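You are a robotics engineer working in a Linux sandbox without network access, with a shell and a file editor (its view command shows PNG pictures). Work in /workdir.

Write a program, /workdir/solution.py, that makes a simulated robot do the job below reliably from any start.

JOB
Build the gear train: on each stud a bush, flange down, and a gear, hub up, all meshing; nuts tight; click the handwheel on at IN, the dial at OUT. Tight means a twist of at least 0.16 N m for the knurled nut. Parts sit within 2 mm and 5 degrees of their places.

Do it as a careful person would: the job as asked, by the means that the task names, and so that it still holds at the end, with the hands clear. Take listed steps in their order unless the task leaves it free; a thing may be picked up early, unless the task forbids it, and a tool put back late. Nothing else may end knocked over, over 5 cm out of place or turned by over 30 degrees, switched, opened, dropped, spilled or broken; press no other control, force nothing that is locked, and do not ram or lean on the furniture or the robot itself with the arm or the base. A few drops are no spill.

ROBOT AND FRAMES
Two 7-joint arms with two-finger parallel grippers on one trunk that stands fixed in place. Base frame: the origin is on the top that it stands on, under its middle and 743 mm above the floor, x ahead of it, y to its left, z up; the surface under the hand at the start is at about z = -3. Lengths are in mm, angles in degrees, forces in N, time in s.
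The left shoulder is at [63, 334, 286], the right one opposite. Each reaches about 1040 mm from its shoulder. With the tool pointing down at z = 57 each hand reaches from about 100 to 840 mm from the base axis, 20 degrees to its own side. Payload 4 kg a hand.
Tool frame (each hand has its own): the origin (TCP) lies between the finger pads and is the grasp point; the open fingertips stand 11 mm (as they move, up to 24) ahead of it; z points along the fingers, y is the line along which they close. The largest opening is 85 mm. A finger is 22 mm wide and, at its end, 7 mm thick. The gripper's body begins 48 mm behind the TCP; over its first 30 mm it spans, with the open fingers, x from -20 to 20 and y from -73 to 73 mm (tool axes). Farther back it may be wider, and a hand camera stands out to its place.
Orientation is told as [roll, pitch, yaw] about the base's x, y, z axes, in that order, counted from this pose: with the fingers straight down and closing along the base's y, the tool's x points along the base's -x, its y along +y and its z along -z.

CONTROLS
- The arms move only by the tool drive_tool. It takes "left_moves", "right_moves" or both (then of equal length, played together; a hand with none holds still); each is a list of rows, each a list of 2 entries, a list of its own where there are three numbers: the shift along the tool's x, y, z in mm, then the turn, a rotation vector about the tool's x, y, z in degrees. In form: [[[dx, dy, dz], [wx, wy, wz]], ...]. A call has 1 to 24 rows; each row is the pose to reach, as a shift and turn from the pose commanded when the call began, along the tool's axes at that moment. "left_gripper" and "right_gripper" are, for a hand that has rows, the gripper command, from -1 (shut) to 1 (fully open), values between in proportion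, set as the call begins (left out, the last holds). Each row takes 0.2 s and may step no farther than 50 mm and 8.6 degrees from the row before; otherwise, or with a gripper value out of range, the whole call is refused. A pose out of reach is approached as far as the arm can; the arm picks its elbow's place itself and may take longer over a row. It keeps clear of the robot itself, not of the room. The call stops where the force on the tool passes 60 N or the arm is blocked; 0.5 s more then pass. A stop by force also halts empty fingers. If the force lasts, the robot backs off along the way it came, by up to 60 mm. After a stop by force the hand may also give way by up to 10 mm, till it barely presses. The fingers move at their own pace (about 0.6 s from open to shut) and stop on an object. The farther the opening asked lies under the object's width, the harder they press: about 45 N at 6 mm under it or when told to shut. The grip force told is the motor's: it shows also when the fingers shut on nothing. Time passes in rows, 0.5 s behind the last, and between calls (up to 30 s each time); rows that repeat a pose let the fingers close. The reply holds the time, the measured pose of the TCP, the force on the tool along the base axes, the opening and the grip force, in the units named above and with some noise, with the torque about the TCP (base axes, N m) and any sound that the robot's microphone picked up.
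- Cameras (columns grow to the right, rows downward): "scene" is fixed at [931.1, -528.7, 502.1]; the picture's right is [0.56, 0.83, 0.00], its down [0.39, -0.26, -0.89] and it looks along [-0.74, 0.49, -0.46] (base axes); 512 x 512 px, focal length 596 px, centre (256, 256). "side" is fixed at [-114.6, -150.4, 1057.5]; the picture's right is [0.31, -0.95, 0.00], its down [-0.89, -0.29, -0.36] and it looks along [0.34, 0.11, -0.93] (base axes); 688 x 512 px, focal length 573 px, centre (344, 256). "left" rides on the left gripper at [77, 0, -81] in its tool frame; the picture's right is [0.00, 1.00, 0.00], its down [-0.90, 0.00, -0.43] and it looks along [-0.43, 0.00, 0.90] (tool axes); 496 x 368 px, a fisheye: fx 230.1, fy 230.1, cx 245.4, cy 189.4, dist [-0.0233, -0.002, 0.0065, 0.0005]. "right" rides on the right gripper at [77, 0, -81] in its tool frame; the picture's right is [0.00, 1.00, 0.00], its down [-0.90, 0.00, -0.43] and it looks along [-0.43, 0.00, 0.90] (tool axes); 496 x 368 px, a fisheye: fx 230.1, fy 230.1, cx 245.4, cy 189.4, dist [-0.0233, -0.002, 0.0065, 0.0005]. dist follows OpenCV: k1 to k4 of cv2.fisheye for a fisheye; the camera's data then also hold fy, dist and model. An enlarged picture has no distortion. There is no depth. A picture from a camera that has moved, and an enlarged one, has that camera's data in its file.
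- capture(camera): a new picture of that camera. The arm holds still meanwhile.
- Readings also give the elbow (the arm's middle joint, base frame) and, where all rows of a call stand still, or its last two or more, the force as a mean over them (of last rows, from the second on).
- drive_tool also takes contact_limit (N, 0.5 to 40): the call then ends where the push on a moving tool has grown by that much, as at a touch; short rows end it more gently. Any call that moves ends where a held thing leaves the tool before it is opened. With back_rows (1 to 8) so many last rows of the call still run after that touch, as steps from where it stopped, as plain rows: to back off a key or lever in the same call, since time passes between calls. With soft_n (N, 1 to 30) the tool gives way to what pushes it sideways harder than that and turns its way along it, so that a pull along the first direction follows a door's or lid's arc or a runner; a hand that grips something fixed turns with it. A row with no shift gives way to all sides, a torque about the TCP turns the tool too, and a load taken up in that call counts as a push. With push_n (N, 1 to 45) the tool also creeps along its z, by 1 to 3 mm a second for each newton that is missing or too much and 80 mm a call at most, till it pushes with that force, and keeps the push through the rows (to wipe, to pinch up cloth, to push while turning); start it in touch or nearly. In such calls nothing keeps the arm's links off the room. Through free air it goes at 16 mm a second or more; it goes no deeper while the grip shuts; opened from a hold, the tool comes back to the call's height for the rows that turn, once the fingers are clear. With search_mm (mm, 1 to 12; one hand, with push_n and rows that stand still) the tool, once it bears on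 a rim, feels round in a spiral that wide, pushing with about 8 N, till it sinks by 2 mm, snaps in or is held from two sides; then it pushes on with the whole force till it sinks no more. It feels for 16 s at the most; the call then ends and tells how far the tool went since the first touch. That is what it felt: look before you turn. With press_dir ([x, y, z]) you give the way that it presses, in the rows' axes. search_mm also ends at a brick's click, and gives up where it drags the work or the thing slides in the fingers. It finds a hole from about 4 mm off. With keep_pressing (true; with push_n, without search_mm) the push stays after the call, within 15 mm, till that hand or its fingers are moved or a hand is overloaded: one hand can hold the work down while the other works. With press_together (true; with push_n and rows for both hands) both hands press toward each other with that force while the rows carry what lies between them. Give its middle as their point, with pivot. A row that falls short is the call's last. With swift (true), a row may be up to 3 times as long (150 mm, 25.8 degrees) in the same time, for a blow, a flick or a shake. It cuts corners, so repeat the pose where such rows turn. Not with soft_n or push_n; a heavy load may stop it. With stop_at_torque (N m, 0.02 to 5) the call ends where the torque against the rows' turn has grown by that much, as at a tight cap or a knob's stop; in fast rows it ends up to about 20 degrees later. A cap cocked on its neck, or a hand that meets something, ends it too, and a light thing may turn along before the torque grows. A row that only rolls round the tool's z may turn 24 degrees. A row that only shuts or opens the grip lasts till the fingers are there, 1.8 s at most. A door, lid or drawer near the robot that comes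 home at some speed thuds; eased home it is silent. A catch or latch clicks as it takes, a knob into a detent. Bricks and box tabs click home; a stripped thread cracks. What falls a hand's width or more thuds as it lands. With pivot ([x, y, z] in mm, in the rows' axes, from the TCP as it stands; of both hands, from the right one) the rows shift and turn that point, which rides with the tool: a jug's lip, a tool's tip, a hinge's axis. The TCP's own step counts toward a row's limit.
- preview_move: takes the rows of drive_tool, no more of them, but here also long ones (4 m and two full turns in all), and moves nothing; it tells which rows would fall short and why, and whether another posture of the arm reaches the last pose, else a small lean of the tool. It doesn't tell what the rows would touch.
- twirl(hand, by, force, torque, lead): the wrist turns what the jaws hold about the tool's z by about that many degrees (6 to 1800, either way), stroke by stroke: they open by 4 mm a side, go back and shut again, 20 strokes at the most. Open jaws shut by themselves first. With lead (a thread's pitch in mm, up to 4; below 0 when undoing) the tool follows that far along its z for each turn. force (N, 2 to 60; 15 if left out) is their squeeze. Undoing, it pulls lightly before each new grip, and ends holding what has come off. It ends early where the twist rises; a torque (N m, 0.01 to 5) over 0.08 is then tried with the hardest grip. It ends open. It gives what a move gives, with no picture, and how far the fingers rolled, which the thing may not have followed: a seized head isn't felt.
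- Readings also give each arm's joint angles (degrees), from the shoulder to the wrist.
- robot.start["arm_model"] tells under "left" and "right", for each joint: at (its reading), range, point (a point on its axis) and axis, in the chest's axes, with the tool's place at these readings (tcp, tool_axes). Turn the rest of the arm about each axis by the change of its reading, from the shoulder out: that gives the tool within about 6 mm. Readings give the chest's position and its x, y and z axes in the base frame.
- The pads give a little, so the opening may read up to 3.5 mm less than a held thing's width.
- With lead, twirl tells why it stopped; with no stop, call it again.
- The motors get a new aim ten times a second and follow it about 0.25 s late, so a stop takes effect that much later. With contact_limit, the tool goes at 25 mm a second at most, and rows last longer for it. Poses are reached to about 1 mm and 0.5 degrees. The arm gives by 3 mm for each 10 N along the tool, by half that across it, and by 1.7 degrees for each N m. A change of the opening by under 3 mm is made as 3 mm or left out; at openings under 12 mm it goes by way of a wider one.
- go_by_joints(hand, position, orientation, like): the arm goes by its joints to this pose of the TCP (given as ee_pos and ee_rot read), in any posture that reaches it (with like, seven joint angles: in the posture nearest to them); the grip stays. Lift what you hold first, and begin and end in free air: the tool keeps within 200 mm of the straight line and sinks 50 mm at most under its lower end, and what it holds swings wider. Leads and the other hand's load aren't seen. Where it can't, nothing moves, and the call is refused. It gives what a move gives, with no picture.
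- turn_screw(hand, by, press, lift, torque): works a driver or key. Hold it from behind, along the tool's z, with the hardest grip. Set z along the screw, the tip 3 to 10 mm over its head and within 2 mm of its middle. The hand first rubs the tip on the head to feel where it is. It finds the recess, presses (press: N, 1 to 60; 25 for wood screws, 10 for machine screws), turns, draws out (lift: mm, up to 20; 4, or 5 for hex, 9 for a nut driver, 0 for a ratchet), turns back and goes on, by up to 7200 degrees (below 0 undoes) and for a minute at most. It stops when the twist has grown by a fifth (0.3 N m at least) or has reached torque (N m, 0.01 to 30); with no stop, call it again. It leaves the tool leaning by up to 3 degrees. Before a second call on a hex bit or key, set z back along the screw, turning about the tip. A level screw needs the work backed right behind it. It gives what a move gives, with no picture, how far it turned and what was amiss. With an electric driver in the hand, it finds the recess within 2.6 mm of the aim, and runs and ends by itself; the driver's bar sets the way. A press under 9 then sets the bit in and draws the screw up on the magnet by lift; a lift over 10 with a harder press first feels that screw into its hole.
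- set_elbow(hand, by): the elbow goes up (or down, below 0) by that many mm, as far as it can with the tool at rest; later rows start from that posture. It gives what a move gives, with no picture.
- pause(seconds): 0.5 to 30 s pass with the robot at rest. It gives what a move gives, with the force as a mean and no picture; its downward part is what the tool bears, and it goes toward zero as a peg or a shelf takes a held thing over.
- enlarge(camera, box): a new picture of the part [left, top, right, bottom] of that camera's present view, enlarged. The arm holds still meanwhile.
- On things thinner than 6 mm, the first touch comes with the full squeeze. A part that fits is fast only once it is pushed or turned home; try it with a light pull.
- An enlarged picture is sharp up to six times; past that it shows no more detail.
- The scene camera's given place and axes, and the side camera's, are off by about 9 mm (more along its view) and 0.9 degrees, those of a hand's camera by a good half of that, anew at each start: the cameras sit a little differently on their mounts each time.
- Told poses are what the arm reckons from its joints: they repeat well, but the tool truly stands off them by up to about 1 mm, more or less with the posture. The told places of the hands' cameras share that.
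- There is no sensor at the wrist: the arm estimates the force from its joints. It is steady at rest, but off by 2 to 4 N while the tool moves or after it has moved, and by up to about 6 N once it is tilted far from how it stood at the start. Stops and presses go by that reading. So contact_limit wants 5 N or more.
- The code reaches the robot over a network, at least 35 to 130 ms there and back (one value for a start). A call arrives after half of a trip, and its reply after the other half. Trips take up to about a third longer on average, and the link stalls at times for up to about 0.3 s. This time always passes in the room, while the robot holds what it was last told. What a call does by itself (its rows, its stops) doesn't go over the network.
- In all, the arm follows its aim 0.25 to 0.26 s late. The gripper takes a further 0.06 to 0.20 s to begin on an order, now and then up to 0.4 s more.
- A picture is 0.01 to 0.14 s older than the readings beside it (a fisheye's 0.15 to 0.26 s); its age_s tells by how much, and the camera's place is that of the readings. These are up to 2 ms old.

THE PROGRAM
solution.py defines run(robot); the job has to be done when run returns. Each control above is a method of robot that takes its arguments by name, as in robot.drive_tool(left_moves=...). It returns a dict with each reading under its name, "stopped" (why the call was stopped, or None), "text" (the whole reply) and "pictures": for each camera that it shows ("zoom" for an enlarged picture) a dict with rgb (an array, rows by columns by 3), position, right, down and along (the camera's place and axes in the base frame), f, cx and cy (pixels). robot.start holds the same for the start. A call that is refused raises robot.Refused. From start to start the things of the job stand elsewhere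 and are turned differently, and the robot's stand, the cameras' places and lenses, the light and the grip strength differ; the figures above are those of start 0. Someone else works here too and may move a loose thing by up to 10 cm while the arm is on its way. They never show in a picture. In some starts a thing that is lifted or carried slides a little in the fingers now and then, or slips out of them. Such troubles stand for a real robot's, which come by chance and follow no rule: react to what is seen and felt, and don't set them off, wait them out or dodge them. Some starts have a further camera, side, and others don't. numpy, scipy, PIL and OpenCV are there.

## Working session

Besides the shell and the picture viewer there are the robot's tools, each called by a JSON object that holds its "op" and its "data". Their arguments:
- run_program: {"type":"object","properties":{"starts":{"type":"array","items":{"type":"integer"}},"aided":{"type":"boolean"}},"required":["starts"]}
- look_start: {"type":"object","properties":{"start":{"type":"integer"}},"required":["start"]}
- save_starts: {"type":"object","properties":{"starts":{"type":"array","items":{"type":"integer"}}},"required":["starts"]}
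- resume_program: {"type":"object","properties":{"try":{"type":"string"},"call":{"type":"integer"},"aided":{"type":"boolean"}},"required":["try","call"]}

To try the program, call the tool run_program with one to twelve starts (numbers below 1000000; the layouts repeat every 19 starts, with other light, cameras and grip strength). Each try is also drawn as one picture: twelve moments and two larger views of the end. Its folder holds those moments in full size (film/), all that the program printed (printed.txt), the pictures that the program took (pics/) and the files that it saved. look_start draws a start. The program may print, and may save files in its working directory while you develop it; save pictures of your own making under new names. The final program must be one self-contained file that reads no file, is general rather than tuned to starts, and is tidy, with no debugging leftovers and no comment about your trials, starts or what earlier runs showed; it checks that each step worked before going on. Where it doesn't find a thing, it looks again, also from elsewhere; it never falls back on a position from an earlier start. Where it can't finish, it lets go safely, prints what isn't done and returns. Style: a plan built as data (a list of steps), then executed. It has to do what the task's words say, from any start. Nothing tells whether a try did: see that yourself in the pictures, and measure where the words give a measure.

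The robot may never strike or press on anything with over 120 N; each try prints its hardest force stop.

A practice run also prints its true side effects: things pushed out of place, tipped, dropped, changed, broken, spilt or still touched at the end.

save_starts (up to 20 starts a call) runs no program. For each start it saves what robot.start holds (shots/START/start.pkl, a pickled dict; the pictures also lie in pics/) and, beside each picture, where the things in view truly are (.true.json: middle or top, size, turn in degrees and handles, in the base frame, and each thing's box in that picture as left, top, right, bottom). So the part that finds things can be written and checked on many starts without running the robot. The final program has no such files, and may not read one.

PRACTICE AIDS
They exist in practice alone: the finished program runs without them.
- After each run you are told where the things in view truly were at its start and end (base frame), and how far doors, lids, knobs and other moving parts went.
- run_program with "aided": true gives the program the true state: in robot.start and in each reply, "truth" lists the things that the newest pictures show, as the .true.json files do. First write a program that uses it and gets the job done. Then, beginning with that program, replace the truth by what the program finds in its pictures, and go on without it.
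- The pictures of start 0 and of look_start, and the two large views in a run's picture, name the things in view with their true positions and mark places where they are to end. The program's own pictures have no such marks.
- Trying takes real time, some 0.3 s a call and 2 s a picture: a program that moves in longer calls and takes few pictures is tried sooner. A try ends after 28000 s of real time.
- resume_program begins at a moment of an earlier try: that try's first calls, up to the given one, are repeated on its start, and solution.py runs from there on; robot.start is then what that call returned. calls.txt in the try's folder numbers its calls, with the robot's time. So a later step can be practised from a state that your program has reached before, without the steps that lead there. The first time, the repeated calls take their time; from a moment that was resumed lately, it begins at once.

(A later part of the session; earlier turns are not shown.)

View /workdir/runs/055_start271/film.png

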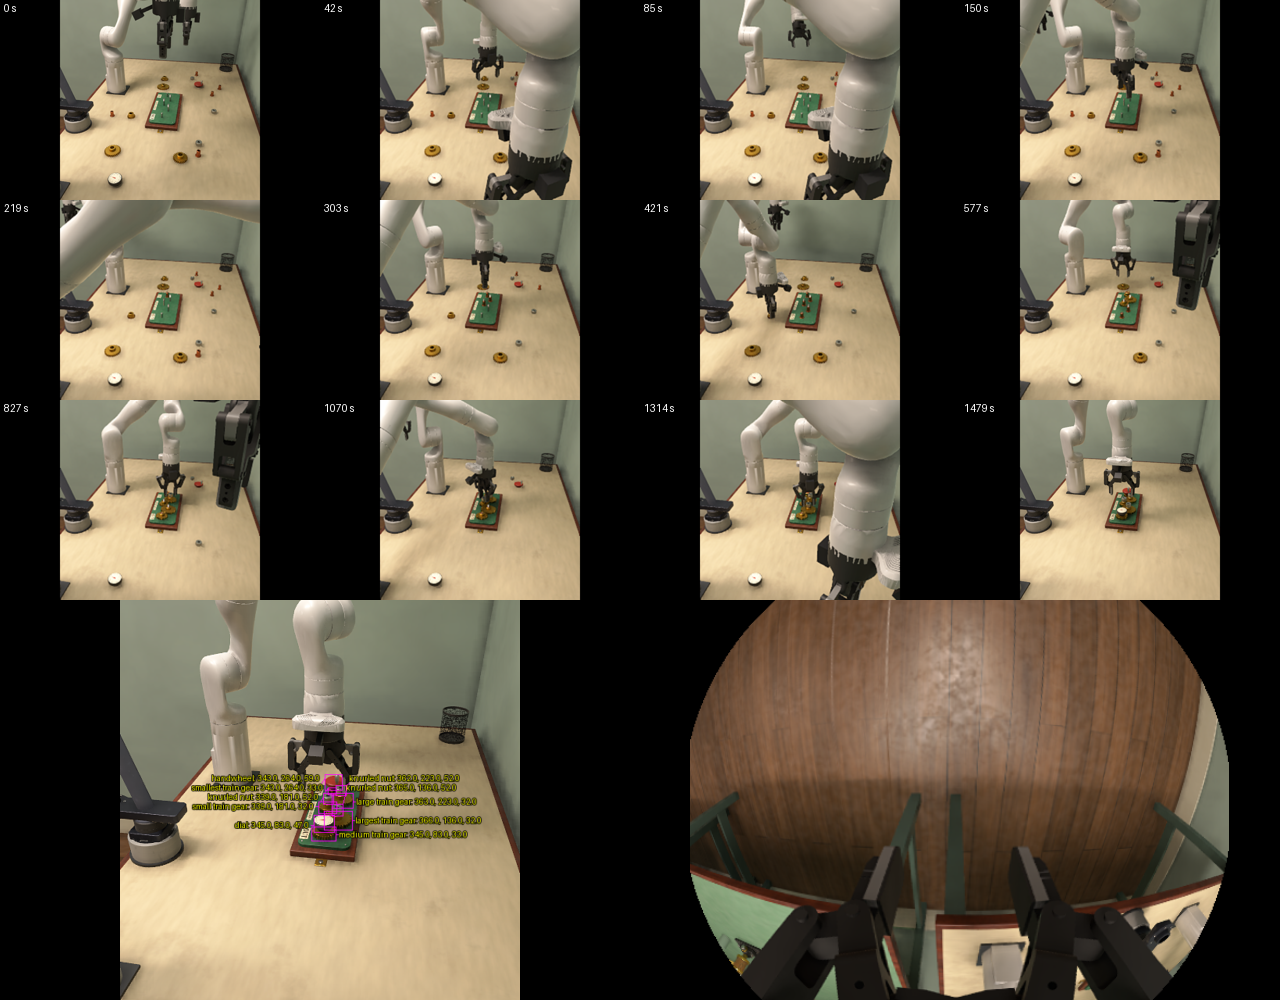

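{"op": "run_program", "data": {"starts": [276,277,278,279,280]}}

```text
start 276: the program ran to its end; ended at 1589 s after 870 calls; force stops 0; side effects: none; picture: runs/056_start276/film.png
truly, at the start (base frame, mm): gear bush middle [541.0, 364.0, 11.0], turned 74.0 degrees; smallest train gear middle [244.0, -157.0, 9.0], turned -9.0 degrees; gear bush middle [558.0, 118.0, 11.0], turned 56.0 degrees; large train gear middle [62.0, -179.0, 9.0], turned -88.0 degrees; gear bush middle [544.0, 302.0, 11.0], turned -119.0 degrees; small train gear middle [367.0, 417.0, 9.0], turned 176.0 degrees; gear bush middle [135.0, 95.0, 11.0], turned 48.0 degrees; largest train gear middle [634.0, 523.0, 9.0], turned 4.0 degrees; gear bush middle [495.0, 146.0, 11.0], turned 23.0 degrees; medium train gear middle [222.0, 252.0, 9.0], turned -32.0 degrees; knurled nut middle [405.0, -76.0, 6.0], turned -168.0 degrees; knurled nut middle [387.0, -122.0, 6.0], turned -10.0 degrees; knurled nut middle [204.0, 185.0, 6.0], turned 115.0 degrees; handwheel middle [621.0, 82.0, 20.0], turned 29.0 degrees; dial middle [293.0, -111.0, 8.0], turned 41.0 degrees
truly, at the end (base frame, mm): gear bush middle [299.0, 88.0, 35.0], turned 15.0 degrees; smallest train gear middle [411.0, 229.0, 36.0], turned 64.0 degrees; gear bush middle [401.0, 186.0, 34.0], turned 68.0 degrees; large train gear middle [401.0, 186.0, 36.0], turned -1.0 degrees; gear bush middle [349.0, 116.0, 34.0], turned -168.0 degrees; small train gear middle [356.0, 168.0, 36.0], turned 118.0 degrees; gear bush middle [356.0, 168.0, 34.0], turned 40.0 degrees; largest train gear middle [349.0, 116.0, 36.0], turned -26.0 degrees; gear bush middle [411.0, 229.0, 35.0], turned 9.0 degrees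; medium train gear middle [299.0, 88.0, 36.0], turned -24.0 degrees; knurled nut middle [356.0, 168.0, 55.0], turned -169.0 degrees; knurled nut middle [349.0, 116.0, 55.0], turned 21.0 degrees; knurled nut middle [401.0, 186.0, 55.0], turned -34.0 degrees; handwheel middle [411.0, 229.0, 62.0], turned 104.0 degrees; dial middle [299.0, 88.0, 50.0], turned 56.0 degrees
bush on stud 1: the bush is not between the fingers
The nut bears 0.32 N m.
The nut bears 0.33 N m.
The nut bears 0.36 N m.
The gear train is built.

start 277: the program ran to its end; ended at 1561 s after 860 calls; force stops 0; side effects: none; picture: runs/056_start277/film.png
truly, at the start (base frame, mm): gear bush middle [224.0, -59.0, 6.0], turned -66.0 degrees; smallest train gear middle [546.0, -139.0, 4.0], turned -15.0 degrees; gear bush middle [227.0, 184.0, 6.0], turned -107.0 degrees; large train gear middle [446.0, -190.0, 4.0], turned -127.0 degrees; gear bush middle [371.0, 120.0, 6.0], turned -35.0 degrees; small train gear middle [105.0, -16.0, 4.0], turned 109.0 degrees; gear bush middle [642.0, -208.0, 6.0], turned 97.0 degrees; largest train gear middle [43.0, -112.0, 4.0], turned 112.0 degrees; gear bush middle [395.0, -88.0, 6.0], turned 13.0 degrees; medium train gear middle [588.0, 292.0, 4.0], turned -116.0 degrees; knurled nut middle [88.0, 81.0, 1.0], turned 170.0 degrees; knurled nut middle [518.0, 143.0, 1.0], turned 175.0 degrees; knurled nut middle [571.0, 99.0, 1.0], turned -146.0 degrees; handwheel middle [94.0, 180.0, 15.0], turned -85.0 degrees; dial middle [629.0, 107.0, 3.0], turned 166.0 degrees
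truly, at the end (base frame, mm): gear bush middle [388.0, 1.0, 29.0], turned -60.0 degrees; smallest train gear middle [306.0, 7.0, 31.0], turned 36.0 degrees; gear bush middle [433.0, 27.0, 29.0], turned -137.0 degrees; large train gear middle [346.0, 26.0, 31.0], turned -115.0 degrees; gear bush middle [346.0, 26.0, 29.0], turned -49.0 degrees; small train gear middle [388.0, 1.0, 31.0], turned 20.0 degrees; gear bush middle [485.0, 5.0, 30.0], turned 126.0 degrees; largest train gear middle [434.0, 26.0, 31.0], turned -141.0 degrees; gear bush middle [306.0, 7.0, 30.0], turned 20.0 degrees; medium train gear middle [486.0, 5.0, 31.0], turned -157.0 degrees; knurled nut middle [434.0, 27.0, 50.0], turned 111.0 degrees; knurled nut middle [346.0, 25.0, 50.0], turned 159.0 degrees; knurled nut middle [388.0, 1.0, 50.0], turned 172.0 degrees; handwheel middle [306.0, 7.0, 57.0], turned -115.0 degrees; dial middle [486.0, 5.0, 45.0], turned 121.0 degrees
The nut bears 0.23 N m.
The nut bears 0.26 N m.
The nut bears 0.21 N m.
The gear train is built.

start 278: the program ran to its end; ended at 1544 s after 847 calls; force stops 0; side effects: none; picture: runs/056_start278/film.png
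truly, at the start (base frame, mm): gear bush middle [44.0, 194.0, 8.0], turned -7.0 degrees; smallest train gear middle [430.0, -460.0, 6.0], turned 78.0 degrees; gear bush middle [120.0, 165.0, 8.0], turned -120.0 degrees; large train gear middle [452.0, -347.0, 6.0], turned 128.0 degrees; gear bush middle [227.0, 150.0, 8.0], turned -165.0 degrees; small train gear middle [103.0, 93.0, 6.0], turned -147.0 degrees; gear bush middle [555.0, -287.0, 8.0], turned -178.0 degrees; largest train gear middle [256.0, 270.0, 6.0], turned 116.0 degrees; gear bush middle [595.0, -85.0, 8.0], turned -147.0 degrees; medium train gear middle [415.0, -36.0, 6.0], turned 123.0 degrees; knurled nut middle [248.0, 67.0, 3.0], turned -66.0 degrees; knurled nut middle [92.0, -71.0, 3.0], turned 80.0 degrees; knurled nut middle [496.0, -256.0, 3.0], turned 103.0 degrees; handwheel middle [12.0, -167.0, 17.0], turned -33.0 degrees; dial middle [514.0, -98.0, 5.0], turned -140.0 degrees
truly, at the end (base frame, mm): gear bush middle [348.0, -199.0, 32.0], turned -99.0 degrees; smallest train gear middle [228.0, -65.0, 33.0], turned -179.0 degrees; gear bush middle [329.0, -145.0, 32.0], turned -163.0 degrees; large train gear middle [269.0, -82.0, 33.0], turned 179.0 degrees; gear bush middle [227.0, -66.0, 32.0], turned -168.0 degrees; small train gear middle [279.0, -130.0, 33.0], turned -161.0 degrees; gear bush middle [279.0, -130.0, 32.0], turned -142.0 degrees; largest train gear middle [329.0, -145.0, 33.0], turned 35.0 degrees; gear bush middle [269.0, -82.0, 32.0], turned -115.0 degrees; medium train gear middle [349.0, -199.0, 33.0], turned 39.0 degrees; knurled nut middle [268.0, -82.0, 52.0], turned -94.0 degrees; knurled nut middle [279.0, -130.0, 52.0], turned 51.0 degrees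; knurled nut middle [329.0, -146.0, 52.0], turned 121.0 degrees; handwheel middle [228.0, -65.0, 59.0], turned -18.0 degrees; dial middle [349.0, -199.0, 48.0], turned -126.0 degrees
The nut bears 0.30 N m.
The nut bears 0.25 N m.
The nut bears 0.30 N m.
The gear train is built.

start 279: the program ran to its end; ended at 1683 s after 870 calls; force stops 0; side effects: none; picture: runs/056_start279/film.png
truly, at the start (base frame, mm): gear bush middle [458.0, 228.0, 8.0], turned -97.0 degrees; smallest train gear middle [200.0, 63.0, 6.0], turned 79.0 degrees; gear bush middle [254.0, 324.0, 8.0], turned 165.0 degrees; large train gear middle [461.0, -100.0, 6.0], turned -155.0 degrees; gear bush middle [396.0, 531.0, 8.0], turned -73.0 degrees; small train gear middle [240.0, 171.0, 6.0], turned -65.0 degrees; gear bush middle [580.0, -164.0, 8.0], turned -78.0 degrees; largest train gear middle [372.0, 399.0, 6.0], turned 173.0 degrees; gear bush middle [287.0, -153.0, 8.0], turned -9.0 degrees; medium train gear middle [134.0, -135.0, 6.0], turned 134.0 degrees; knurled nut middle [335.0, 469.0, 3.0], turned -19.0 degrees; knurled nut middle [566.0, 155.0, 3.0], turned -132.0 degrees; knurled nut middle [275.0, -49.0, 3.0], turned -108.0 degrees; handwheel middle [587.0, 404.0, 17.0], turned 162.0 degrees; dial middle [516.0, 52.0, 5.0], turned 87.0 degrees; calculator middle [667.0, -366.0, 5.0], turned -98.0 degrees
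truly, at the end (base frame, mm): gear bush middle [342.0, 233.0, 32.0], turned -67.0 degrees; smallest train gear middle [342.0, 234.0, 33.0], turned 68.0 degrees; gear bush middle [363.0, 194.0, 32.0], turned 157.0 degrees; large train gear middle [363.0, 194.0, 33.0], turned -130.0 degrees; gear bush middle [348.0, 54.0, 32.0], turned 180.0 degrees; small train gear middle [340.0, 151.0, 33.0], turned -167.0 degrees; gear bush middle [368.0, 107.0, 32.0], turned -43.0 degrees; largest train gear middle [368.0, 107.0, 33.0], turned 118.0 degrees; gear bush middle [340.0, 151.0, 32.0], turned 43.0 degrees; medium train gear middle [348.0, 53.0, 33.0], turned -151.0 degrees; knurled nut middle [368.0, 107.0, 52.0], turned -93.0 degrees; knurled nut middle [363.0, 194.0, 52.0], turned -160.0 degrees; knurled nut middle [340.0, 151.0, 52.0], turned -109.0 degrees; handwheel middle [342.0, 234.0, 59.0], turned 87.0 degrees; dial middle [348.0, 54.0, 48.0], turned 86.0 degrees
nut tight on stud 2: the nut is not between the fingers
The nut bears 0.32 N m.
The nut bears 0.35 N m.
The nut bears 0.32 N m.
The gear train is built.

start 280: the program ran to its end; ended at 1770 s after 1037 calls; force stops 0; side effects: none; picture: runs/056_start280/film.png
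truly, at the start (base frame, mm): gear bush middle [131.0, 244.0, 9.0], turned -73.0 degrees; smallest train gear middle [356.0, -182.0, 7.0], turned -137.0 degrees; gear bush middle [570.0, 343.0, 9.0], turned -124.0 degrees; large train gear middle [199.0, -12.0, 7.0], turned 41.0 degrees; gear bush middle [351.0, 513.0, 9.0], turned 39.0 degrees; small train gear middle [563.0, 245.0, 7.0], turned -79.0 degrees; gear bush middle [593.0, -85.0, 9.0], turned 89.0 degrees; largest train gear middle [430.0, 478.0, 7.0], turned -4.0 degrees; gear bush middle [429.0, -64.0, 9.0], turned -76.0 degrees; medium train gear middle [604.0, 9.0, 7.0], turned -98.0 degrees; knurled nut middle [533.0, -71.0, 5.0], turned 119.0 degrees; knurled nut middle [484.0, -22.0, 5.0], turned 79.0 degrees; knurled nut middle [416.0, -1.0, 5.0], turned 17.0 degrees; handwheel middle [232.0, 422.0, 18.0], turned -17.0 degrees; dial middle [316.0, -98.0, 7.0], turned 29.0 degrees; calculator middle [677.0, -324.0, 7.0], turned -97.0 degrees
truly, at the end (base frame, mm): gear bush middle [340.0, 268.0, 33.0], turned -100.0 degrees; smallest train gear middle [340.0, 269.0, 34.0], turned -87.0 degrees; gear bush middle [339.0, 186.0, 33.0], turned -174.0 degrees; large train gear middle [362.0, 230.0, 34.0], turned 38.0 degrees; gear bush middle [368.0, 143.0, 33.0], turned -15.0 degrees; small train gear middle [339.0, 186.0, 34.0], turned -131.0 degrees; gear bush middle [350.0, 89.0, 33.0], turned 116.0 degrees; largest train gear middle [368.0, 143.0, 34.0], turned -15.0 degrees; gear bush middle [362.0, 229.0, 33.0], turned -46.0 degrees; medium train gear middle [350.0, 89.0, 34.0], turned -46.0 degrees; knurled nut middle [368.0, 142.0, 53.0], turned 142.0 degrees; knurled nut middle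 [339.0, 186.0, 53.0], turned 81.0 degrees; knurled nut middle [361.0, 230.0, 53.0], turned 31.0 degrees; handwheel middle [340.0, 269.0, 60.0], turned 13.0 degrees; dial middle [350.0, 89.0, 49.0], turned 29.0 degrees
gear in mesh on stud 4: the largest gear is not in the fingers any more
gear in mesh on stud 4: the largest gear is not in the fingers any more
The nut bears 0.14 N m.
nut tight on stud 2: the nut is not home yet
The nut bears 0.28 N m.
The nut bears 0.22 N m.
The nut bears 0.28 N m.
The gear train is built.
```

```bash
cd /workdir && cmp solution.py final_v5.py && echo same && python -m pyflakes solution.py 2>&1 | head; grep -n "^import\|^from" solution.py; echo; cat src/j_plan.py; echo; for d in runs/055_start27* runs/056_start2*; do echo "== $d"; tail -n 1 $d/calls.txt | cut -c1-260; done; ls runs/056_start280 runs/056_start280/film
```

```text
same
python3.13: No module named pyflakes
10:import contextlib
11:import itertools
12:from dataclasses import dataclass, field, replace
13:from operator import itemgetter
15:import cv2
16:import numpy as np
17:from scipy import ndimage
18:from scipy.optimize import least_squares
19:from scipy.spatial.transform import Rotation

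# ---------------------------------------------------------------- the plan

@dataclass
class Step:
    what: str
    action: callable
    arguments: tuple = ()
    attempts: int = 10


PLAN = [
    Step("find the board", find_board, attempts=4),
    Step("measure the studs with the left hand", measure_studs, (0,), attempts=4),
    Step("measure the studs with the right hand", measure_studs, (1,), attempts=4),
    Step("compare the two measurements", compare_hands, attempts=5),
    Step("look for the parts", survey),
    *(Step(f"bush on stud {stud + 1}", fit, (BUSH, stud, seat_bush)) for stud in range(5)),
    *(Step(f"gear in mesh on stud {stud + 1}", fit, (None, stud, mesh_gear)) for stud in range(5)),
    *(Step(f"nut tight on stud {stud + 1}", fit, (NUT, stud, tighten_nut)) for stud in (1, 2, 3)),
    Step("handwheel clicked on at IN", fit, (HANDWHEEL, 0, click_on)),
    Step("dial clicked on at OUT", fit, (DIAL, 4, click_on)),
]
WIND_UP = Step("empty the hands", empty_hands, attempts=4)


def carry_out(cell, step):
    """Tries a step till it has worked or its attempts are used up."""
    for cell.attempt in range(step.attempts):
        try:
            for hand in cell.hands:
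                hand.withdraw()
            checkpoint(cell, step)
            step.action(cell, *step.arguments)
            return True
        except (Trouble, cell.robot.Refused, ValueError, IndexError) as trouble:
            print(f"{step.what}: {trouble}")
            note("TROUBLE", step.what, trouble)
            if isinstance(trouble, Dropped):
                note("dropped at", trouble.part.foot, cell.on_bench(trouble.part.foot))
                cell.expect_below(trouble.part)
            if isinstance(trouble, Hopeless):
                break
    return False


def run(robot):
    cell = Cell(robot)
    left = list(itertools.dropwhile(lambda step: carry_out(cell, step), resumed(cell, PLAN)))
    carry_out(cell, WIND_UP)
    print("Not done: " + "; ".join(step.what for step in left) if left else "The gear train is built.")

== runs/055_start271
789 1478.8 s drive_tool
== runs/055_start272
1246 2624.7 s drive_tool
== runs/055_start273
984 1770.7 s drive_tool
== runs/055_start274
872 1540.8 s drive_tool
== runs/055_start275
1207 2420.1 s drive_tool
== runs/056_start276
870 1588.8 s drive_tool
== runs/056_start277
860 1560.8 s drive_tool
== runs/056_start278
847 1543.6 s drive_tool
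== runs/056_start279
870 1683.2 s drive_tool
== runs/056_start280
1035 1770.2 s drive_tool
runs/056_start280:
calls.txt
film
film.png
pics
printed.txt
solution.py

runs/056_start280/film:
00_0s.png
01_54s.png
02_90s.png
03_155s.png
04_251s.png
05_351s.png
06_537s.png
07_701s.png
08_863s.png
09_1135s.png
10_1405s.png
11_1770s.png
```

View /workdir/runs/056_start280/film.png

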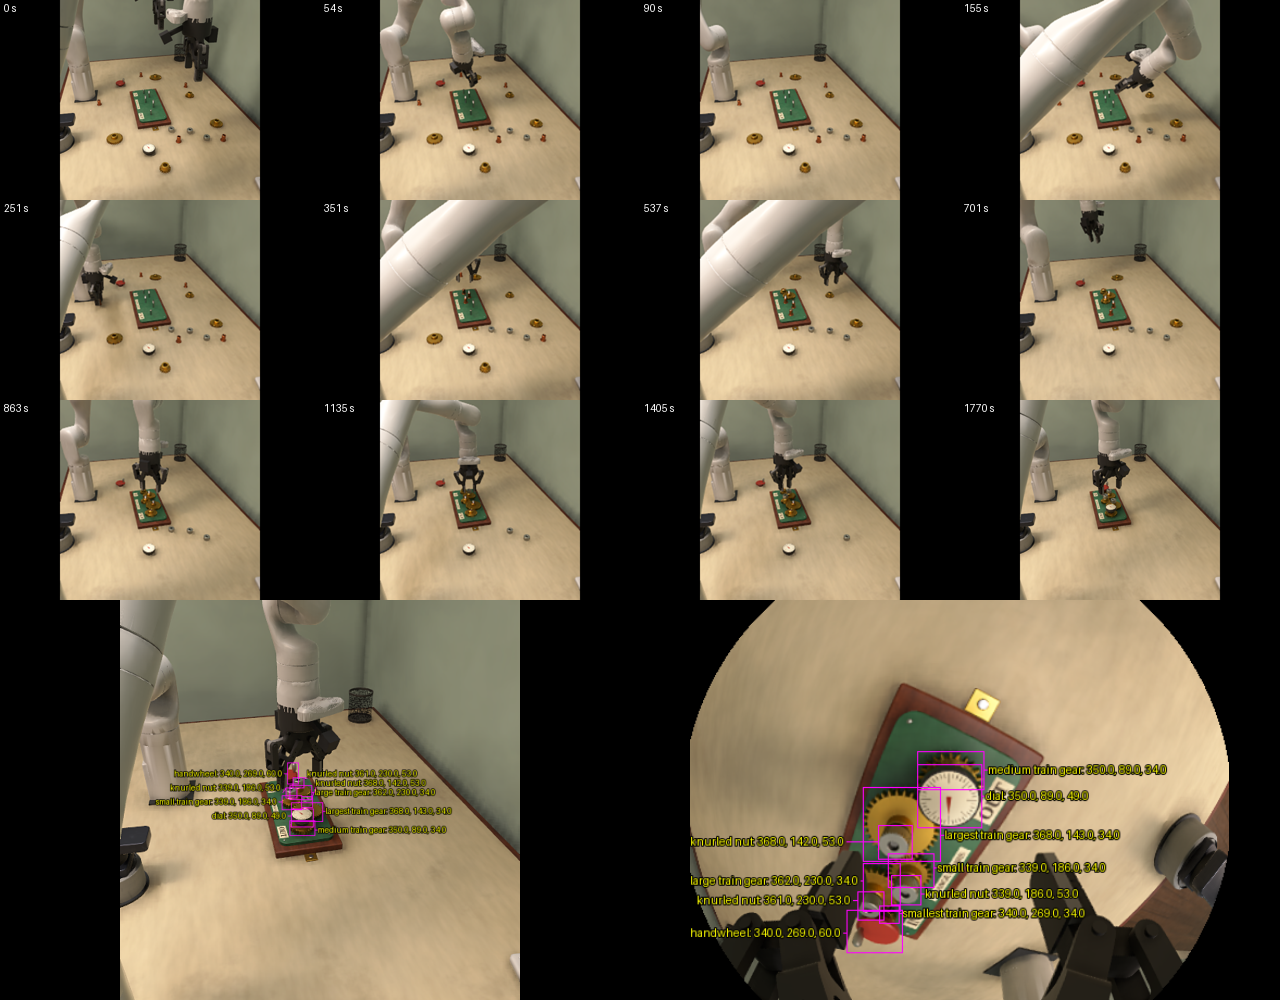

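```bash
cd /workdir && cmp solution.py runs/056_start280/solution.py && echo "identical to the tested file"; grep -n -E "\b(checkpoint|note|resumed|truth|pickle|imwrite)\b|open\(" solution.py; echo "hook hits: $?  (1 = none)"; sed -n 1,9p solution.py; tail -n 28 solution.py; echo; for d in runs/055_start27* runs/056_start2*; do echo "$d drops=$(grep -c 'not in the fingers any more' $d/printed.txt) missed=$(grep -c 'not between' $d/printed.txt) $(tail -n1 $d/printed.txt)"; done
```

```text
identical to the tested file
hook hits: 1  (1 = none)
"""Builds the gear train: bushes, gears, knurled nuts, handwheel and dial.

The steps are listed in PLAN, at the end of this file. The robot finds the board, measures the studs
with each hand's camera and chooses the gears by the studs' spacing. It then fetches one part after
another, feels it onto its stud, drives it home and looks at it. A step that did not work is tried
again; a part that has moved or fallen is looked for and stood up.

Lengths are in mm, angles in degrees, places in the base frame unless told otherwise.
"""
    Step("handwheel clicked on at IN", fit, (HANDWHEEL, 0, click_on)),
    Step("dial clicked on at OUT", fit, (DIAL, 4, click_on)),
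]
WIND_UP = Step("empty the hands", empty_hands, attempts=4)


def carry_out(cell, step):
    """Tries a step till it has worked or its attempts are used up."""
    for cell.attempt in range(step.attempts):
        try:
            for hand in cell.hands:
                hand.withdraw()
            step.action(cell, *step.arguments)
            return True
        except (Trouble, cell.robot.Refused, ValueError, IndexError) as trouble:
            print(f"{step.what}: {trouble}")
            if isinstance(trouble, Dropped):
                cell.expect_below(trouble.part)
            if isinstance(trouble, Hopeless):
                break
    return False


def run(robot):
    cell = Cell(robot)
    left = list(itertools.dropwhile(lambda step: carry_out(cell, step), PLAN))
    carry_out(cell, WIND_UP)
    print("Not done: " + "; ".join(step.what for step in left) if left else "The gear train is built.")

runs/055_start271 drops=0 missed=0 The gear train is built.
runs/055_start272 drops=4 missed=0 The gear train is built.
runs/055_start273 drops=0 missed=0 The gear train is built.
runs/055_start274 drops=0 missed=0 The gear train is built.
runs/055_start275 drops=3 missed=1 The gear train is built.
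runs/056_start276 drops=0 missed=1 The gear train is built.
runs/056_start277 drops=0 missed=0 The gear train is built.
runs/056_start278 drops=0 missed=0 The gear train is built.
runs/056_start279 drops=0 missed=1 The gear train is built.
runs/056_start280 drops=2 missed=0 The gear train is built.
```

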